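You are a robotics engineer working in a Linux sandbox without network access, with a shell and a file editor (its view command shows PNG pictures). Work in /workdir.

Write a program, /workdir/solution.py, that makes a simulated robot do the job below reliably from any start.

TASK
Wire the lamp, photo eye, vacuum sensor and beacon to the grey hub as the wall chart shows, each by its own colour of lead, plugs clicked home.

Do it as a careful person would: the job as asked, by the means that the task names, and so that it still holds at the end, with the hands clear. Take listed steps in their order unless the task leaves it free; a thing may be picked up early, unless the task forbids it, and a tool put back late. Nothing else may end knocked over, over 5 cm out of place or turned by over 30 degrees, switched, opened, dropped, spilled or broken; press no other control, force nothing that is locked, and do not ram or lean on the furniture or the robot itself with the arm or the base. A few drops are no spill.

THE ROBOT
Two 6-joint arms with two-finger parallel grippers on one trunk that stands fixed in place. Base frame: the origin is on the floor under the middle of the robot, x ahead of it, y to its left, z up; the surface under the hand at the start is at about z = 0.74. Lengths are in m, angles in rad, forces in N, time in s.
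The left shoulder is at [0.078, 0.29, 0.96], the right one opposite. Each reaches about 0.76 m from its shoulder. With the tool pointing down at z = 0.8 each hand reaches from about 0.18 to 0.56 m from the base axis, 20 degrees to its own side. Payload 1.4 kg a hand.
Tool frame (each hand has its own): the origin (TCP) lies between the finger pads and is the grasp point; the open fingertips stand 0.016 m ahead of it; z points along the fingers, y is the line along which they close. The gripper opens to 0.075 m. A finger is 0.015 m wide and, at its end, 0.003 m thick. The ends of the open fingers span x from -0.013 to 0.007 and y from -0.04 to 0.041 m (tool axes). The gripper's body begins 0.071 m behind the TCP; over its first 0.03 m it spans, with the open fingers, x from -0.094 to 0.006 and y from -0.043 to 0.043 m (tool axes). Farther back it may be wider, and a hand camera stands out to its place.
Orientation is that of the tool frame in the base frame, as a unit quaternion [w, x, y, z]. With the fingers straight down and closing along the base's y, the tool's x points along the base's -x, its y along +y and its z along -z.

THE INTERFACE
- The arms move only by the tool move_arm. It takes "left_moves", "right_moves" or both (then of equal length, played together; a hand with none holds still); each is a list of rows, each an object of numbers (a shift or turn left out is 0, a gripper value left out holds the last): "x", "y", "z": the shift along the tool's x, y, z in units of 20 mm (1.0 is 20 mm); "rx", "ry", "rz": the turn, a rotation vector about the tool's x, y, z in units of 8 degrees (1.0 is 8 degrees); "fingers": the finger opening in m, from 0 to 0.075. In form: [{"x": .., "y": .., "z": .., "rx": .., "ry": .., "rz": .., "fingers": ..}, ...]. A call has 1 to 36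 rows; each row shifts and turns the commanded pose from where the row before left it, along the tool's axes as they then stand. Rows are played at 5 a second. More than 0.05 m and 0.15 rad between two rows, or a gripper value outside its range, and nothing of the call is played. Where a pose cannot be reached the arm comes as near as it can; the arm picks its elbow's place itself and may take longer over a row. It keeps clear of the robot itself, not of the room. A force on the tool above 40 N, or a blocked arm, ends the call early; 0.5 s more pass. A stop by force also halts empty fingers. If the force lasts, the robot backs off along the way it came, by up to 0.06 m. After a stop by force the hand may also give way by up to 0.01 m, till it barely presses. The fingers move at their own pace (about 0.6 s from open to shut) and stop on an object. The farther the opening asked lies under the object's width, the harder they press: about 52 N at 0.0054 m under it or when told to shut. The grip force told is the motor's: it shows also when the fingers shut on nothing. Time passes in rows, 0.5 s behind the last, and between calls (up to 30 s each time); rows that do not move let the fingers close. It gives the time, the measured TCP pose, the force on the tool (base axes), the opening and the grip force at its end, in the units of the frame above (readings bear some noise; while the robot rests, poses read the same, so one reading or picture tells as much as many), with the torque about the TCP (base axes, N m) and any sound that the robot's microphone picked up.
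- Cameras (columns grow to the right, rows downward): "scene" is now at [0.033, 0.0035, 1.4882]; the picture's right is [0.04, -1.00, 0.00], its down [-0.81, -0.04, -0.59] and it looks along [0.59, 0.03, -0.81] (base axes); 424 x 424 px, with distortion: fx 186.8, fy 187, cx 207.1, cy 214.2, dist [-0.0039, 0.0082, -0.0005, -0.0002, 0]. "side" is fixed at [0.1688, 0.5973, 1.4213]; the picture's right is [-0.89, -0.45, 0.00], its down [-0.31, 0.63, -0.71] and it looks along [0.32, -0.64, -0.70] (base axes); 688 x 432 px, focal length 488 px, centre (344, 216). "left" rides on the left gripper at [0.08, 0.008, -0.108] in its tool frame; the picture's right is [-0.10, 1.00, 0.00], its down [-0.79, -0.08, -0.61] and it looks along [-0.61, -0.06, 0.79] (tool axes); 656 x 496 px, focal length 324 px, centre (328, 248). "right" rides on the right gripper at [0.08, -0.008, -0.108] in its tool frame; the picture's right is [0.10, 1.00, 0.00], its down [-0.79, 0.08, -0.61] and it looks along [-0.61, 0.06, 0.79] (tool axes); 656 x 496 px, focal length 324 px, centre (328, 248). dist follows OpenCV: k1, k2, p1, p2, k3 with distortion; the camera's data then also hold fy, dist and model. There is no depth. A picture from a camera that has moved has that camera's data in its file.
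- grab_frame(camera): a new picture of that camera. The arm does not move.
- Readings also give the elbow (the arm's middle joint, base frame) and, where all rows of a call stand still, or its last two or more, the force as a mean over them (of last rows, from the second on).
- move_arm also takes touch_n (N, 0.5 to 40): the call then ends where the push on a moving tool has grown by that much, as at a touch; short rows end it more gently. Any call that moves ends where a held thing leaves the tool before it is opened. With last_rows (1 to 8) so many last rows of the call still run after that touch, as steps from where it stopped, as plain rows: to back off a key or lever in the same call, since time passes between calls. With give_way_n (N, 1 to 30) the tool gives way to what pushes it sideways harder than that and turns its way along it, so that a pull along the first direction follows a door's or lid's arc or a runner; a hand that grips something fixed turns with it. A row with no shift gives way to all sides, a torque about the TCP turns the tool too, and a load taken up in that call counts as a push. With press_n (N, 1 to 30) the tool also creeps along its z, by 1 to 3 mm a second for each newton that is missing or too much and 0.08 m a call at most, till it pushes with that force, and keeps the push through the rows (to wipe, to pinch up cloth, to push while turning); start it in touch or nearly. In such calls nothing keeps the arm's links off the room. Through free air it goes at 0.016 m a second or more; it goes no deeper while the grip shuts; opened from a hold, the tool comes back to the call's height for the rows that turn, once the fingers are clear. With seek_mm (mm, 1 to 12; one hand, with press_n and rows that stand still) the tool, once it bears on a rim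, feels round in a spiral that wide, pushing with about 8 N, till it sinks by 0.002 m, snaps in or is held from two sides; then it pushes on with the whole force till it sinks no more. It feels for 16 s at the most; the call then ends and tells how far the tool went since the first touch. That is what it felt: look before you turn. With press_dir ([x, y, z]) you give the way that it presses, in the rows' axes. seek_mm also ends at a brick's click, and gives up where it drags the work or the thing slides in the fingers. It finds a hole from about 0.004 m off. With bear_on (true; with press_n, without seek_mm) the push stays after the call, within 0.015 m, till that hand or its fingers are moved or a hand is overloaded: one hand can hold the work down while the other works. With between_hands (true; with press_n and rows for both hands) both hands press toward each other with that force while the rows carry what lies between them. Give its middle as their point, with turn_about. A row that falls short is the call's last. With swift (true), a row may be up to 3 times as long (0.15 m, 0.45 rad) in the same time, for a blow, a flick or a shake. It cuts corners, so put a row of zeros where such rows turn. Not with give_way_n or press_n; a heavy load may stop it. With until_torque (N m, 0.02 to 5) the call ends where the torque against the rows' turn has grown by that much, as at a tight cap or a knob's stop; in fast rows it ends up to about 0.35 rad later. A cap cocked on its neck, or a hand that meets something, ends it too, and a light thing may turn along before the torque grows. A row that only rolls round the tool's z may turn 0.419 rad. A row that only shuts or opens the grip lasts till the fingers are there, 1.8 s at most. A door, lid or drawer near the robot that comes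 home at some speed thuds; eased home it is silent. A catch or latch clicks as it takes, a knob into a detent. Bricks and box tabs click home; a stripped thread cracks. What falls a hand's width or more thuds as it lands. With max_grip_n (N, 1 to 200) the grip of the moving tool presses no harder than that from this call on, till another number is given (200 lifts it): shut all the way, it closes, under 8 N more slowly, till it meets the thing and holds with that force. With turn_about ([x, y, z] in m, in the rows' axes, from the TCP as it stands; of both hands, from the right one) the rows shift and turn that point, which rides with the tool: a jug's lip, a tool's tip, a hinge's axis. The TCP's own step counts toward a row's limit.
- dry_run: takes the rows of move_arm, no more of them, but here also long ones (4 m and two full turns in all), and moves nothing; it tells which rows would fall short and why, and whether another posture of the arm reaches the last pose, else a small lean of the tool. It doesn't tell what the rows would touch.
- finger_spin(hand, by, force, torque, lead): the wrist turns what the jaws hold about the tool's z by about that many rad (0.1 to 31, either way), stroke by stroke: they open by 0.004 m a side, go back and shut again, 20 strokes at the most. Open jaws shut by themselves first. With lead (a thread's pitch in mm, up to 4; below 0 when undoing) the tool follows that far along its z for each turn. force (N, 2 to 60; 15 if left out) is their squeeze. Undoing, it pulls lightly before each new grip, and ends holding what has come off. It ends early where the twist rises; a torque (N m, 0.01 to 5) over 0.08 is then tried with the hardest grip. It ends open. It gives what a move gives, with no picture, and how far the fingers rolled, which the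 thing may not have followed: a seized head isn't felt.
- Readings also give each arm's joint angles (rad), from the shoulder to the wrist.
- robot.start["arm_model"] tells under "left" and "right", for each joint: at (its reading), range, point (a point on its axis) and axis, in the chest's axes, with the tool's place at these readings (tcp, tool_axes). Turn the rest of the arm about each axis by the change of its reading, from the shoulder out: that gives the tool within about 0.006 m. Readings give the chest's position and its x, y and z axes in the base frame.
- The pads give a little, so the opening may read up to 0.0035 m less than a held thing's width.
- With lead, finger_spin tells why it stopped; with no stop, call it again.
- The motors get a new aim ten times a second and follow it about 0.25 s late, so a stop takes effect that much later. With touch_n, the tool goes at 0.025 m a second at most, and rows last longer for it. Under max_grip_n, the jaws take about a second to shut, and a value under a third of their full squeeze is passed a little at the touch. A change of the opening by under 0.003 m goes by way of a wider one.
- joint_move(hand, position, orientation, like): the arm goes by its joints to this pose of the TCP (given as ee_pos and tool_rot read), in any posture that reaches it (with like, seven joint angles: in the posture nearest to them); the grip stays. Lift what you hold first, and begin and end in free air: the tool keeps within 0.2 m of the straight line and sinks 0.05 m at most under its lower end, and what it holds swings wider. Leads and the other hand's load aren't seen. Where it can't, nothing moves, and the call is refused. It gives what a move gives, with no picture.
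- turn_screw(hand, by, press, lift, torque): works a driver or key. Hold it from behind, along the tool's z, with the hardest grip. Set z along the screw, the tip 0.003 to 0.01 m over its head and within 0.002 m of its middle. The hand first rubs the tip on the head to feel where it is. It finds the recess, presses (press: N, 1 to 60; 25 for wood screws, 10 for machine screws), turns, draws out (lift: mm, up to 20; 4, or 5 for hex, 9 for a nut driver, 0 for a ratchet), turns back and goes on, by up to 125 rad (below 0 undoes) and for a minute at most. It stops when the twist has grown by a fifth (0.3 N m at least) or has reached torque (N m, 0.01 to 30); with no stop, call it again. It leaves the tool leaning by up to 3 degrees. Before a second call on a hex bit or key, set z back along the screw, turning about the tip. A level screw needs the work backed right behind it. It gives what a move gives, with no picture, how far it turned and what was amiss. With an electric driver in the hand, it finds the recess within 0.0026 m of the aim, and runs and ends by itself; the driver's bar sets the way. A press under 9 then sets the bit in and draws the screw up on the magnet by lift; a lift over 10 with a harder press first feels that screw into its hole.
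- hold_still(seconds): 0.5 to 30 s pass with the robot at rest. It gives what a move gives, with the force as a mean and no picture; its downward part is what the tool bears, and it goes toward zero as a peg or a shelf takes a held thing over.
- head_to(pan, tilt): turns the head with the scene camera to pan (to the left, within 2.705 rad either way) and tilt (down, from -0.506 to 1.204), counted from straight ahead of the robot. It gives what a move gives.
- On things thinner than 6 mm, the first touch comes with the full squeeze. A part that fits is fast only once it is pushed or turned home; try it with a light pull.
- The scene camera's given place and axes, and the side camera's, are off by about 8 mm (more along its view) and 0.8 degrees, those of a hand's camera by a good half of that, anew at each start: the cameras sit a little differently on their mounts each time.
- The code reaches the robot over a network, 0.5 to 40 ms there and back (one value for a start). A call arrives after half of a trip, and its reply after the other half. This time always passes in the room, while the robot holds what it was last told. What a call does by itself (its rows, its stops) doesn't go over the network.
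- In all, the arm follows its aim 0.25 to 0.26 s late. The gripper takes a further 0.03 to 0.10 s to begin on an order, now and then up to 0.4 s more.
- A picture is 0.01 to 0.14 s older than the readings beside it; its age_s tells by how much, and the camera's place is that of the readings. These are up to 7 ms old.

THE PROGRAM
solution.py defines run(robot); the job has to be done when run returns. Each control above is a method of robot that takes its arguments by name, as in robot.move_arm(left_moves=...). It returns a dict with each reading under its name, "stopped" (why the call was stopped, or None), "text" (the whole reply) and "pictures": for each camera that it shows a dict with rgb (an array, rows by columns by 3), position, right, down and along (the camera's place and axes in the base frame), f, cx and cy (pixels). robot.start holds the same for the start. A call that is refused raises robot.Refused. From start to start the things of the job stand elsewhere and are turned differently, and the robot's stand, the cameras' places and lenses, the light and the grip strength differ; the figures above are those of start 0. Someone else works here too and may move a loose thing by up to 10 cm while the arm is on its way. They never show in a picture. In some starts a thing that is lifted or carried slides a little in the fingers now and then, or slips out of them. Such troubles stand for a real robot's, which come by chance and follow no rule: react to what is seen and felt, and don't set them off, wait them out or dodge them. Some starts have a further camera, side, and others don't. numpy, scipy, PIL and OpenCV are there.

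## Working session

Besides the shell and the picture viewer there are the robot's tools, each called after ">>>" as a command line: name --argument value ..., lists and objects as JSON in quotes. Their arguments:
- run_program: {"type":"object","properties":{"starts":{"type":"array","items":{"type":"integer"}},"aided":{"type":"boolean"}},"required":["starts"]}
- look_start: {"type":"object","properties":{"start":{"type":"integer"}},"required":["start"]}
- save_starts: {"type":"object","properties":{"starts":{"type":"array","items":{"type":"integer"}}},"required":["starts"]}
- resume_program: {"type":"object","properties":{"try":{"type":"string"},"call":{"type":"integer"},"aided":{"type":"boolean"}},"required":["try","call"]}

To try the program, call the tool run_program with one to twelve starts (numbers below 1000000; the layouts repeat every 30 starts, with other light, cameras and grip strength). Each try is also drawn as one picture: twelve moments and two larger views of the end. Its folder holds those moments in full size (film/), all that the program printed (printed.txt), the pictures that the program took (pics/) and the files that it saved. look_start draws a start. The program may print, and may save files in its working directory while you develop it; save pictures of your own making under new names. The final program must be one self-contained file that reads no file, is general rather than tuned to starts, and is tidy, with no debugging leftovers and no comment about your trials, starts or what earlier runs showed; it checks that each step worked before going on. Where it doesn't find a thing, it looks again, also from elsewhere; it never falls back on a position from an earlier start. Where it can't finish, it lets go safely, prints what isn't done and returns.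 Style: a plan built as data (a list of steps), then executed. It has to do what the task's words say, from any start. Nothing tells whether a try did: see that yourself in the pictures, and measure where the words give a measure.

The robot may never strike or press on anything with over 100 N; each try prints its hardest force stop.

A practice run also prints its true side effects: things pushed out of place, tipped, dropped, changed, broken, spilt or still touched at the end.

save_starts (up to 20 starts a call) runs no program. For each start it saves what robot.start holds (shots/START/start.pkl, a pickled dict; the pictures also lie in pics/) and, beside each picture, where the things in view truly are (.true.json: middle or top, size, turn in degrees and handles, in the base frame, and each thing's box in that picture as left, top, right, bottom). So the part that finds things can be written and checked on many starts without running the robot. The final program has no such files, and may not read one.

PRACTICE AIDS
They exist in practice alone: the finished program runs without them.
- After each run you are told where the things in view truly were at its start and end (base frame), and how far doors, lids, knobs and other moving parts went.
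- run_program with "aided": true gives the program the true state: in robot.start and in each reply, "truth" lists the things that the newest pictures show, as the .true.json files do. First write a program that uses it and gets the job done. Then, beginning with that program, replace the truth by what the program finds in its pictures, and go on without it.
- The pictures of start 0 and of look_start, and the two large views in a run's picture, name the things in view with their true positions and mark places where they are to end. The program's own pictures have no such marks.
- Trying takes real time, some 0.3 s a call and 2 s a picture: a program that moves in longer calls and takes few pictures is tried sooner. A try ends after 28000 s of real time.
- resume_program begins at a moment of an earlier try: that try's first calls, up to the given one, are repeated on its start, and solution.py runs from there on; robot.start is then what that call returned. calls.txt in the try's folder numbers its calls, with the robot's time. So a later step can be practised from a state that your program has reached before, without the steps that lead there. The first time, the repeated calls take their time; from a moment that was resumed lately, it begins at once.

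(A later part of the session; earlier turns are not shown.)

View /tmp/m.png

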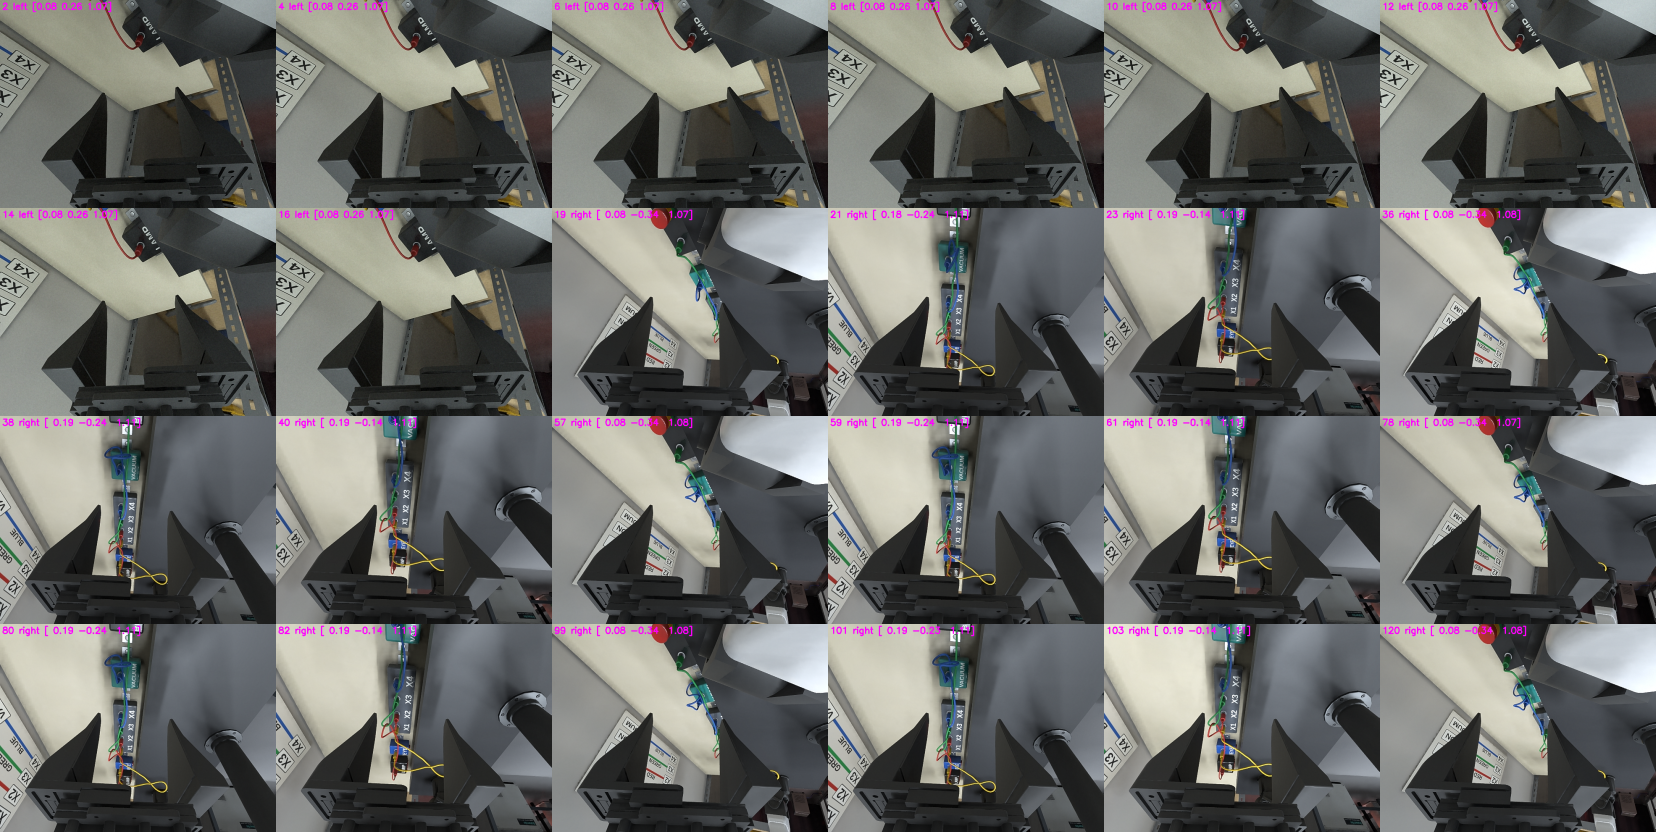

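```bash
cd /workdir; wc -l src/*.py; cat src/a_core.py src/b_vision.py
```

```text
  198 src/a_core.py
  361 src/b_vision.py
  197 src/c_world.py
  283 src/d_arm.py
  193 src/e_job.py
  534 src/f_job.py
 1766 total
"""Wire the lamp, photo eye, vacuum sensor and beacon to the hub as the wall chart shows.

The plugs lie flat and the sockets face up. So one hand picks a plug up by its front end,
the other takes it from behind and pushes it into its socket until it clicks.
"""
import itertools
import re
from contextlib import suppress
from dataclasses import dataclass, field

import cv2
import numpy as np
from scipy import ndimage
from scipy.spatial.transform import Rotation

UP = np.array([0.0, 0.0, 1.0])
TABLE = 0.74
COLOURS = ("red", "yellow", "green", "blue")

# A plug is measured along its axis from the middle of its coloured body toward the pin.
BODY_RADIUS, BODY_HALF, PIN_END, PIN_LENGTH = 0.0069, 0.0112, 0.0288, 0.008
SEATED, PLUG_TOP = PIN_END - PIN_LENGTH, 0.048 * UP
RING_RADIUS = 0.0085


class Setback(Exception):
    """A step did not work out and may be tried again."""


class OutOfReach(Setback):
    """The arm has gone only as far as it can."""


# ---------------------------------------------------------------- geometry

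def norm(v):
    return np.linalg.norm(v, axis=-1)


def unit(v):
    return v / np.maximum(norm(v), 1e-12)[..., None]


def dot(a, b):
    return (a * b).sum(-1)


def turn(vector):
    return Rotation.from_rotvec(vector).as_matrix()


def rotvec(matrix):
    return Rotation.from_matrix(matrix).as_rotvec()


def apply(R, v):
    return (R @ np.asarray(v)[..., None])[..., 0]


def heading(angle):
    return np.stack([np.cos(angle), np.sin(angle), 0 * angle], -1)


def grid(*axes):
    return [a.ravel() for a in np.meshgrid(*axes, indexing="ij")]


def thinned(points, spacing):
    return points[np.unique(np.round(points[:, :2] / spacing), axis=0, return_index=True)[1]]


def segment_distance(points, a, b):
    along = np.clip(dot(points - a, b - a) / dot(b - a, b - a), 0, 1)
    return norm(points - a - along[..., None] * (b - a))


def box_distance(points, low, high):
    out = np.maximum(np.subtract(low, points), points - high)
    return norm(np.maximum(out, 0)) + np.minimum(out.max(-1), 0)


# ---------------------------------------------------------------- kinematics

SIDE = {"left": -1, "right": 1}
JOINT_LOW = np.array([-2.583, -1.536, 0.30, -1.536, 0.035, -2.059])
JOINT_HIGH = np.array([3.019, 2.059, 3.054, 1.536, 3.107, 2.059])
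UPPER_ARM, FOREARM, WRIST_LINK = 0.264, 0.2523, 0.0739
ELBOW_ZERO, WRIST_ZERO = 1.811, 0.2404
WRIST = np.array([-0.0443, 0.0, -0.1664])
PAD = np.array([-0.0005, 0.0, 0.0105])
OPEN = 0.075
FINGERS_DOWN = np.diag([-1.0, 1.0, -1.0])


def arm_base(hand):
    return np.array([0.06, -0.3 * SIDE[hand], 0.96])


def inverse(hand, p, R):
    """Joint angles for tool poses."""
    side = SIDE[hand]
    wrist = p + R @ WRIST - arm_base(hand)
    azimuth = np.arctan2(wrist[..., 1], wrist[..., 0])
    out, x, z = heading(azimuth), R[..., 0], R[..., 2]
    pitch = np.arctan2(-z[..., 2], dot(z, out))
    swing = np.arcsin(np.clip(dot(z, np.cross(UP, out)), -1, 1))
    r = dot(wrist, out) - 0.02 - WRIST_LINK * np.cos(pitch)
    h = wrist[..., 2] + WRIST_LINK * np.sin(pitch)
    d, rise = np.hypot(r, h), np.arctan2(h, r)
    upper, lower = (np.arccos(np.clip((a * a + d * d - b * b) / (2 * a * d), -1, 1))
                    for a, b in ((UPPER_ARM, FOREARM), (FOREARM, UPPER_ARM)))
    shoulder = np.pi / 2 - rise - upper
    level = -out * np.sin(pitch)[..., None] - UP * np.cos(pitch)[..., None]
    roll = np.arctan2(dot(np.cross(level, x), z), dot(level, x))
    return np.stack([side * azimuth, shoulder, lower - rise - shoulder + ELBOW_ZERO,
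                     pitch - lower + rise - WRIST_ZERO, np.pi / 2 - side * swing, side * roll], -1)


def chain(hand, q):
    """Tool position and axes, and a point on each joint's axis with that axis."""
    side = SIDE[hand]
    out = heading(side * q[..., 0])
    across = np.cross(UP, out)
    _, q2, q3, q4, q5, q6 = np.moveaxis(q[..., None], -2, 0)

    def ray(dip):
        return out * np.cos(dip) - UP * np.sin(dip)

    slope = q2 + q3 - ELBOW_ZERO
    pitch, swing, roll = slope + q4 + WRIST_ZERO, side * (np.pi / 2 - q5), side * q6
    base = arm_base(hand) + 0 * out
    shoulder = base + 0.02 * out
    elbow = shoulder + UPPER_ARM * ray(q2 - np.pi / 2)
    cuff = elbow + FOREARM * ray(slope)
    wrist = cuff + WRIST_LINK * ray(pitch)
    z = ray(pitch) * np.cos(swing) + across * np.sin(swing)
    level = ray(pitch + np.pi / 2)
    x = level * np.cos(roll) + np.cross(z, level) * np.sin(roll)
    R = np.stack([x, np.cross(z, x), z], -1)
    points = np.stack([base, shoulder, elbow, cuff, wrist, wrist], -2)
    axes = np.stack([side * UP + 0 * out, across, across, across, side * level, side * z], -2)
    return wrist - R @ WRIST, R, points, axes


def forward(hand, q):
    return chain(hand, q)[:2]


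def joint_margin(q):
    return np.minimum(q - JOINT_LOW, JOINT_HIGH - q).min(-1)


def gravity_torque(hand, q):
    p, R, points, axes = chain(hand, q)
    _, shoulder, elbow, cuff, wrist, _ = np.moveaxis(points, -2, 0)
    masses = (((shoulder + elbow) / 2, 1.0, 1), (elbow, 0.4, 1), ((elbow + cuff) / 2, 0.7, 2),
              (cuff, 0.3, 2), (wrist, 0.4, 3), (p + R @ [-0.035, 0, -0.1], 0.9, 5))
    return sum(dot(np.cross(place[..., None, :] - points, -9.81 * mass * UP), axes) * (np.arange(6) <= link)
               for place, mass, link in masses)


# Balls (x, y, z, radius in the tool frame) that fill one finger and the rest of the hand.
FINGER_BALLS = np.array([
    [2, 1.3, 13, 3.5], [-4, 1.3, 13, 3.5], [2, 2, 6, 4], [-9, 2, 6, 4], [1, 3, -3, 5], [-16, 3, -2, 5],
    [-1, 4, -14, 7], [-23, 4, -12, 7], [-3, 8, -30, 10], [-20, 8, -30, 10], [-34, 6, -26, 8],
    [-6, 11, -50, 14], [-28, 11, -50, 14], [-48, 9, -42, 11], [-68, 11, -54, 12]]) / 1000
HAND_BALLS = np.array(
    [[x, y, -86, 21] for x in (-78, -44, -10) for y in (-28, 0, 28)]
    + [[-44, 0, -125, 36], [15, 0, -128, 14], [40, 0, -128, 14], [62, 0, -128, 14], [88, 0, -118, 28]]) / 1000
ARM_RADII = [0.06, 0.05, 0.045, 0.045, 0.045, 0.045, 0.04, 0.04]
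BALL_RADII = np.r_[FINGER_BALLS[:, 3], FINGER_BALLS[:, 3], HAND_BALLS[:, 3], ARM_RADII]


def hand_balls(width):
    finger = FINGER_BALLS[:, :3] + [0, width / 2, 0]
    return np.vstack([finger, finger * [1, -1, 1], HAND_BALLS[:, :3]])


def arm_balls(hand, q, width):
    p, R, points, axes = chain(hand, q)
    elbow, cuff, wrist = np.moveaxis(points[..., 2:5, :], -2, 0)
    links = [elbow + (cuff - elbow) * t for t in np.linspace(0, 1, 6)]
    links += [wrist, wrist - 0.045 * SIDE[hand] * axes[..., 4, :]]
    return np.concatenate([p[..., None, :] + hand_balls(width) @ np.swapaxes(R, -1, -2), np.stack(links, -2)], -2)


def gaps_between(mine, theirs):
    """The gap between each ball of one arm and the other arm."""
    squares = dot(mine, mine)[..., None] + dot(theirs, theirs)[..., None, :] - 2 * mine @ np.swapaxes(theirs, -1, -2)
    return (np.sqrt(abs(squares)) - BALL_RADII).min(-1) - BALL_RADII


def grasp_axes(axis, closing, angle):
    """Tool axes that close along `closing`, with `axis` turned by `angle` from z toward x."""
    angle = np.asarray(angle)[..., None]
    third = np.cross(closing, axis)
    z = axis * np.cos(angle) - third * np.sin(angle)
    return np.stack([np.cross(closing, z), closing + 0 * z, z], -1)


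# ---------------------------------------------------------------- pictures

# Hue, its tolerance and the least saturation of each lead, on OpenCV's scales.
HUES = {"red": (2, 8, 115), "yellow": (24, 6, 145), "green": (66, 14, 75), "blue": (110, 8, 105)}
FINGER_OUTLINE = np.array([[7.9, 20.8, -49.6], [6.2, 7.1, -12.3], [5.6, 2.55, 16.25], [4.7, 0.1, 15.75],
                           [-5.5, 0.1, 15.9], [-17.8, 0.05, 1.8], [-43.7, 1.7, -27.4]]) / 1000
FINGER_ROOT = np.array([[6, 1, -12], [8, 24, -70], [8, 3, -70], [-80, 2, -50], [-80, 20, -70]]) / 1000
PLUG_PROFILE = np.array([[-0.035, 0.002], [-0.0231, 0.002], [-0.023, 0.0028], [-BODY_HALF - 1e-4, 0.0044],
                         [-BODY_HALF, BODY_RADIUS], [BODY_HALF, BODY_RADIUS]]).T
# Outline samples: place along the plug, share of the way round to its limb, and rim (front 1, rear -1, none 0).
PLUG_SAMPLES = np.array(
    [(s, side, 0) for side in (1, -1) for s in np.r_[np.linspace(-0.009, 0.009, 7), np.linspace(-0.021, -0.014, 4)]]
    + [(rim * BODY_HALF, share, rim) for rim in (1, -1) for share in np.linspace(-0.85, 0.85, 11)]).T
CIRCLE = heading(np.arange(36) * np.pi / 18)
LYING_SPREADS = ([0.005, 0.005, 0.002], [0.3, 0.3, 0.03])


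@dataclass
class Plug:
    colour: str
    centre: np.ndarray
    axis: np.ndarray

    def moved(self, p, R):
        return Plug(self.colour, p + R @ self.centre, R @ self.axis)

    def seen_from(self, p, R):
        return self.moved(-R.T @ p, R.T)


def nominal_mount(hand):
    side = SIDE[hand]
    axes = [[0.0975 * side, -0.7868, -0.6094], [0.9952, 0.0773 * side, 0.0597 * side], [0, -0.6124, 0.7906]]
    return np.array([0.0798, -0.008 * side, -0.108]), turn(rotvec(axes))


def picture_axes(picture):
    return turn(rotvec(np.transpose([picture["right"], picture["down"], picture["along"]])))


class View:
    """A hand camera's picture, with its place and axes; the grey gripper in it sets the white balance."""

    def __init__(self, picture, place, axes):
        rgb = np.asarray(picture["rgb"], np.float32)
        grey = rgb[-len(rgb) // 9:, rgb.shape[1] // 3:-rgb.shape[1] // 3].mean((0, 1)) + 1
        self.rgb = np.ascontiguousarray(np.minimum(rgb * np.clip(grey.mean() / grey, 0.85, 1.2), 255), np.uint8)
        self.focal, self.middle = picture["f"], np.array([picture["cx"], picture["cy"]]) - 0.5
        self.place, self.axes = place, axes
        self.free = np.ones(self.rgb.shape[:2], np.uint8)
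        self.tool = None
        r, g, b = np.moveaxis(self.rgb.astype(np.float32), 2, 0)
        self.shade = {"dark": -(r + g + b) / 3, "white": np.minimum(r, np.minimum(g, 1.2 * b)), "red": r - 1.25 * g,
                      "yellow": np.minimum(r, g) - 1.35 * b, "green": g - np.maximum(r, b), "blue": b - 1.1 * g}
        hsv = cv2.cvtColor(cv2.GaussianBlur(self.rgb, (0, 0), 0.8), cv2.COLOR_RGB2HSV)
        hue, saturation, value = np.moveaxis(hsv.astype(np.int16), 2, 0)
        self.mask = {}
        for colour, (middle, reach, least) in HUES.items():
            tint = saturation * ((abs((hue - middle + 90) % 180 - 90) < reach) & (value > 25))
            over_gleams = cv2.morphologyEx(np.uint8(tint > least), cv2.MORPH_CLOSE, np.ones((9, 9)))
            self.mask[colour] = over_gleams & (tint > 0.6 * least)

    def project(self, points):
        local = (points - self.place) @ self.axes
        return local[..., :2] / np.maximum(local[..., 2:], 1e-3) * self.focal + self.middle

    def ray(self, pixels):
        flat = (pixels - self.middle) / self.focal
        return unit(np.concatenate([flat, np.ones_like(flat[..., :1])], -1) @ self.axes.T)

    def on_level(self, pixels, z):
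        ray = self.ray(pixels)
        return self.place + ray * (z - self.place[2]) / np.minimum(ray[..., 2:], -1e-3)

    def scale(self, points):
        """Pixels to the metre at these points."""
        return self.focal / np.maximum((points - self.place) @ self.axes[:, 2], 1e-3)

    def shows(self, points):
        return sample(self.free, self.project(points), 0) > 0

    def hide(self, corners):
        hull = cv2.convexHull(np.round(self.project(corners)).astype(np.int32))
        cv2.fillConvexPoly(self.free, hull, 0)
        cv2.polylines(self.free, [hull], True, 0, 3)

    def hide_hand(self, p, R, width):
        self.tool = (p, R)
        tip = np.vstack([FINGER_OUTLINE[1:6], FINGER_ROOT[:1]])
        root = np.vstack([FINGER_OUTLINE[[0, 1, 5, 6]], FINGER_ROOT])
        for part, side in itertools.product((tip, root), (1, -1)):
            self.hide(p + (part + [0, width / 2, 0]) * [1, side, 1] @ R.T)
        self.hide(p + np.transpose(grid([0.008, -0.09], [-0.052, 0.052], [-0.056, -0.1])) @ R.T)

    def normals(self, points, tangents):
        pixels = self.project(points)
        step = unit(self.project(points + 1e-4 * tangents) - pixels)
        return pixels, step[..., ::-1] * [-1, 1]


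def sample(image, pixels, order=1):
    flat = pixels.reshape(-1, 2)
    return ndimage.map_coordinates(image, [flat[:, 1], flat[:, 0]], np.float32, order).reshape(pixels.shape[:-1])


def find_edges(image, pixels, normals, reach):
    """The steepest fall of the image along each normal, and its strength."""
    steps = np.arange(-reach - 1, reach + 1.01, 0.5)
    values = sample(image, pixels[:, None] + normals[:, None] * steps[:, None])
    fall = -ndimage.gaussian_filter1d(values, 1.6, axis=1, order=1, mode="nearest")
    best = fall[:, 1:-1].argmax(1) + 1
    before, peak, after = (fall[np.arange(len(best)), best + k] for k in (-1, 0, 1))
    shift = steps[best] + 0.5 * np.clip(0.5 * (before - after) / (before - 2 * peak + after - 1e-6), -1, 1)
    return pixels + normals * shift[:, None], peak * ((peak >= before) & (peak >= after))


def refine(misfit, x, rounds):
    """Robust least squares; the last len(x) misfits are the prior."""
    for _ in range(rounds):
        r = misfit(x)
        J = np.stack([(misfit(x + step) - r) / 1e-6 for step in 1e-6 * np.eye(len(x))], 1)
        weights = np.r_[1 / (1 + r[:-len(x)] ** 2 / 4), np.ones(len(x))]
        x = x - np.linalg.solve(J.T @ (J * weights[:, None]), J.T @ (r * weights))
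    return x


def finger_edges(width):
    points, tangents = [], []
    for side in (1, -1):
        corners = (FINGER_OUTLINE + [0, width / 2, 0]) * [1, side, 1]
        for a, b, count in zip(corners, corners[1:], (10, 8, 2, 5, 4, 8)):
            points += list(np.linspace(a, b, count + 2)[1:-1])
            tangents += [side * unit(b - a)] * count
    return np.array(points), np.array(tangents)


def fit_mount(hand, shots):
    """Where the camera sits on the hand, from pictures of the fingers, and the share of outline that fits."""
    place, axes = nominal_mount(hand)
    views = [(View(picture, place, axes), *finger_edges(width)) for picture, width in shots]
    x, spread = np.zeros(6), np.repeat([0.0045, 0.005], 3)

    def mount(x):
        for view, _, _ in views:
            view.place, view.axes = place + x[:3], turn(x[3:]) @ axes

    def misfit(x):
        mount(x)
        return np.concatenate([dot(view.project(points) - edges, normals) * 10 / reach
                               for view, points, edges, normals in found] + [x / spread])

    for reach in (40, 25, 15, 8, 4, 3):
        mount(x)
        found = []
        for view, points, tangents in views:
            pixels, normals = view.normals(points, tangents)
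            edges, strength = find_edges(view.shade["dark"], pixels, normals, reach)
            found.append((view, points, edges, normals * (strength > 2)[:, None]))
        x = refine(misfit, x, 4)
    rest = misfit(x)[:-6]
    return (place + x[:3], turn(x[3:]) @ axes), np.mean((abs(rest) < 2) & (rest != 0))


def ring_spots(view):
    """Pixels where a bright disc has a dark hole in its middle."""
    spots = []
    for level in range(60, 230, 12):
        bright = (view.shade["white"] > level).astype(np.uint8)
        contours, tree = cv2.findContours(bright, cv2.RETR_CCOMP, cv2.CHAIN_APPROX_NONE)
        for index, hole in enumerate(contours):
            parent = tree[0, index, 3]
            if parent < 0 or len(hole) < 8 or not 20 < len(contours[parent]) < 250:
                continue
            middle, size, _ = cv2.fitEllipse(contours[parent])
            area = cv2.contourArea(contours[parent])
            if (abs(area - np.pi * size[0] * size[1] / 4) < 0.04 * area
                    and norm(hole[:, 0].mean(0) - middle) < 0.08 * max(size)
                    and 0.06 * area < cv2.contourArea(hole) < 0.4 * area
                    and all(norm(spot - middle) > 4 for spot in spots)):
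                spots.append(np.array(middle))
    return np.reshape(spots, (-1, 2))


def find_ring(view, guess, span):
    """The middle of a socket's white ring within `span` of the guess, or None."""
    if view.shows(guess + RING_RADIUS * CIRCLE).mean() < 0.5 or unit(view.place - guess)[2] < 0.35:
        return None
    white = view.shade["white"]
    steps = np.arange(-span, span + 1e-4, 0.001)
    tries = guess + np.transpose(grid(steps, steps, [0]))
    inner, outer = (sample(white, view.project(tries[:, None] + (RING_RADIUS + d) * CIRCLE)) for d in (-0.001, 0.001))
    start = centre = tries[np.tanh(5 * (inner - outer) / (inner + outer + 10)).mean(1).argmax()]

    def misfit(x):
        return np.r_[4 * dot(view.project(x + RING_RADIUS * CIRCLE) - edges, normals)[good], (x - start) / 0.006]

    for reach in (3, 2):
        pixels, normals = view.normals(centre + RING_RADIUS * CIRCLE, np.cross(UP, CIRCLE))
        edges, strength = find_edges(white, pixels, normals, reach)
        good = (strength > max(2, 0.3 * np.median(strength))) & (sample(view.free, edges, 0) > 0)
        centre = refine(misfit, centre, 3)
    if (abs(misfit(centre)[:-3]) < 2).sum() < 0.55 * len(CIRCLE) or norm(centre - start) > 0.07 * norm(view.place - start):
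        return None
    return view.on_level(view.project(centre), guess[2])


def plug_outline(view, centre, axis):
    """Pixels on the outline of the coloured part of plugs, with their outward normals."""
    along, share, rim = PLUG_SAMPLES
    centre, axis = centre[..., None, :], axis[..., None, :]
    ahead = dot(view.place - centre, axis)
    toward = view.place - centre - axis * ahead[..., None]
    limb = np.arccos(BODY_RADIUS / np.maximum(norm(toward), BODY_RADIUS))
    angle = np.where((rim < 0) & (ahead < -BODY_HALF), np.pi + share * (np.pi - limb), share * limb)[..., None]
    radial = np.cos(angle) * unit(toward) + np.sin(angle) * np.cross(axis, unit(toward))
    points = centre + along[:, None] * axis + np.interp(along, *PLUG_PROFILE)[:, None] * radial
    pixels, normals = view.normals(points, np.where(rim[:, None] == 0, axis, np.cross(axis, radial)))
    outward = view.project(points + 1e-4 * np.where(rim[:, None] == 0, radial, rim[:, None] * axis)) - pixels
    return pixels, normals * np.sign(dot(normals, outward))[..., None]


def plug_covers(view, centre, axis, pixels):
    depths = norm(centre - view.place) + np.linspace(-0.035, 0.035, 71)
    points = view.place - centre + view.ray(pixels)[:, None] * depths[:, None]
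    along = points @ axis
    return (dot(points, points) - along ** 2 < np.interp(along, *PLUG_PROFILE, left=0, right=0) ** 2).any(1)


def plug_scores(view, colour, centres, axes, slack):
    """How much of each outline has the lead's colour just inside it and not just outside."""
    pixels, normals = plug_outline(view, centres, axes)
    step = normals * slack * view.scale(centres)[..., None, None]
    inside, outside = sample(view.mask[colour], pixels - step), sample(view.mask[colour], pixels + step)
    return np.where(sample(view.free, pixels - step, 0) > 0, inside - outside, 0.4).mean(-1)


def fit_plug(view, start, prior, frame, place_spread, axis_spread):
    """Fit the outline, from `start`, with the spreads of `prior` given along the frame's axes.

    Gives the plug and the share of its visible outline that fits.
    """
    spread = np.r_[place_spread, axis_spread]

    def pose(x):
        return prior.centre + frame @ x[:3], unit(prior.axis + frame @ x[3:])

    def misfit(x):
        return np.r_[dot(plug_outline(view, *pose(x))[0] - edges, normals)[good] * 4 / reach, x / spread]

    x = np.r_[(start.centre - prior.centre) @ frame, (start.axis - prior.axis) @ frame]
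    for reach in (5, 3, 2):
        pixels, normals = plug_outline(view, *pose(x))
        edges, strength = find_edges(view.shade[prior.colour], pixels, normals, reach)
        visible = ~plug_covers(view, *pose(x), pixels + 1.5 * normals) & (sample(view.free, pixels - normals, 0) > 0)
        good = visible & (strength > 1.0)
        x = refine(misfit, x, 2)
    return Plug(prior.colour, *pose(x)), (abs(misfit(x)[:-6]) < 2).sum() / max(visible.sum(), 16)


def track_plug(view, expected, reach, swing, place_spread, axis_spread):
    """Find a plug near where it is expected, turned about the vertical by up to `swing`, and tell how well it fits."""
    steps = np.arange(-reach, reach + 1e-4, 0.001)
    shifts = np.transpose(grid(steps, steps, [0])) @ view.axes.T
    angles = np.arange(-swing, swing + 1e-4, 0.1)
    axes = turn(np.outer(angles, UP)) @ expected.axis
    scores = np.array([plug_scores(view, expected.colour, expected.centre + shifts, axis, 0.0013) for axis in axes])
    k, j = np.unravel_index(np.argmax(scores - 8 * norm(shifts) - 0.2 * abs(angles)[:, None]), scores.shape)
    guess = Plug(expected.colour, expected.centre + shifts[j], axes[k])
    plug, share = fit_plug(view, guess, expected, np.eye(3), place_spread, axis_spread)
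    return plug, share * (scores[k, j] > 0.2 and scores[k, j] + share > 0.95)


def stands_at(view, colour, socket):
    body = socket + 0.003 * CIRCLE + np.linspace(0.016, 0.028, 5)[:, None, None] * UP
    return sample(view.mask[colour] & view.free, view.project(body)).mean() > 0.5


def thick_places(view, colour):
    """Places on the table in front of which this colour shows about as thick as a plug."""
    thickness = cv2.distanceTransform(view.mask[colour] & view.free, cv2.DIST_L2, 5)
    rows, columns = np.nonzero(thickness > 2.5)
    places = view.on_level(np.c_[columns, rows], TABLE + BODY_RADIUS)
    ratio = thickness[rows, columns] / (BODY_RADIUS * view.scale(places))
    return thinned(places[(ratio > 0.7) & (ratio < 2.2) & (unit(view.place - places)[:, 2] > 0.4)], 0.002)


def find_lying(view, colour, seeds):
    """Plugs of one colour that lie flat on the table at some of these places."""
    if not len(seeds):
        return []
    scores = np.array([plug_scores(view, colour, seeds, axis, 0.0016) for axis in CIRCLE])
    best, plugs = scores.max(0), []
    while best.max() > 0.45:
        index = best.argmax()
        guesses = [Plug(colour, seeds[index], way * CIRCLE[scores[:, index].argmax()]) for way in (1, -1)]
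        fits = [fit_plug(view, guess, guess, np.eye(3), *LYING_SPREADS) for guess in guesses]
        merits = [share + plug_scores(view, colour, plug.centre, plug.axis, 0.0016) for plug, share in fits]
        plug = fits[np.argmax(merits)][0]
        if max(merits) > 1.2 and all(norm(plug.centre - other.centre) > 0.011 for other in plugs):
            plugs.append(plug)
        best[norm(seeds - seeds[index]) < 0.011] = 0
    return plugs


def find_cable(view, colour):
    """Places on the table where a lead runs straight with nothing beside it, and its directions there."""
    mask = view.mask[colour] & view.free
    thickness = cv2.distanceTransform(mask, cv2.DIST_L2, 5)
    rows, columns = np.nonzero((thickness > 1) & (thickness >= cv2.dilate(thickness, None)))
    places = thinned(view.on_level(np.c_[columns, rows], TABLE + 0.004), 0.008)
    places = places[unit(view.place - places)[:, 2] > 0.7]
    runs = places[:, None, None] + CIRCLE[:18, None] * np.linspace(-0.012, 0.012, 9)[:, None]
    depth = sample(thickness, view.project(runs)).min(-1)
    directions = CIRCLE[depth.argmax(1)]
    along, across = grid([-0.006, 0, 0.006], np.r_[-16:-5:2, 6:17:2] / 1000)
    flanks = places[:, None] + directions[:, None] * along[:, None] + np.cross(UP, directions)[:, None] * across[:, None]
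    good = (depth.max(1) > 0.5) & (sample(sum(view.mask.values()), view.project(flanks), 0).mean(1) < 0.04)
    return places[good], directions[good]


def lettering(ink):
    """Writing, without the frame round it, cut to its bounds and blurred, as a vector of unit length."""
    _, parts, bounds, _ = cv2.connectedComponentsWithStats(np.uint8(ink > 0.5 * ink.max()))
    letters = np.isin(parts, np.flatnonzero((bounds[:, 3] > 10) & (bounds[:, 3] < 0.85 * len(ink))))
    x, y, width, height = cv2.boundingRect(np.uint8(letters))
    pattern = cv2.resize(np.float32(ink[y:y + height + 1, x:x + width + 1]), (96, 24), interpolation=cv2.INTER_AREA)
    pattern = cv2.GaussianBlur(pattern, (0, 0), 1.5).ravel()
    return unit(pattern - pattern.mean())


def likeness(ink, word):
    """How much some writing looks like the word."""
    drawn = [cv2.putText(np.zeros((80, 400), np.uint8), word.upper(), (10, 60), font, 2, 255, 6)
             for font in (cv2.FONT_HERSHEY_SIMPLEX, cv2.FONT_HERSHEY_COMPLEX)]
    return np.mean([lettering(pattern) @ lettering(ink) for pattern in drawn])


def chart_labels(view, middle, colour):
    """The writing at the two ends of the wall chart's line of this colour, if all of it shows."""
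    rise, left = np.mgrid[0.2:-0.2:-0.001, 0.3:-0.3:-0.001]
    wall = middle + np.stack([0 * left, left, rise], -1)
    tinted = np.uint8(sample(view.mask[colour], view.project(wall), 0))
    count, parts = cv2.connectedComponents(cv2.morphologyEx(tinted, cv2.MORPH_OPEN, np.ones((3, 21))))
    for line in (wall[parts == k] for k in range(1, count)):
        along = np.linalg.eigh(np.cov(line.T))[1][:, -1]
        along, length = -along * np.sign(along[1]), np.ptp(line @ along)
        down = np.linspace(-0.11, 0.11, 38)[:, None, None] * np.cross([1, 0, 0], along)
        labels = [view.project(line.mean(0) + length * (down + np.arange(start, end, 0.006)[:, None] * along))
                  for start, end in ((-0.87, -0.53), (0.53, 1.29))]
        if 0.14 < length < 0.2 and abs(along[2]) < 0.15 and all(sample(view.free, label, 0).all() for label in labels):
            inks = [sample(view.shade["dark"], label) for label in labels]
            yield [np.maximum(ink - np.percentile(ink, 20), 0) for ink in inks]


def read_words(labels, words):
    """Tell which of the words each label is, from some pictures of each; None unless that is clear."""
    scores = [{word: np.mean([likeness(ink, word) for ink in inks]) for word in words} for inks in labels]
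    readings = sorted((sum(map(dict.get, scores, order)), order) for order in itertools.permutations(words))
    return readings[-1][1] if readings[-1][0] > readings[-2][0] + 0.1 else None
```

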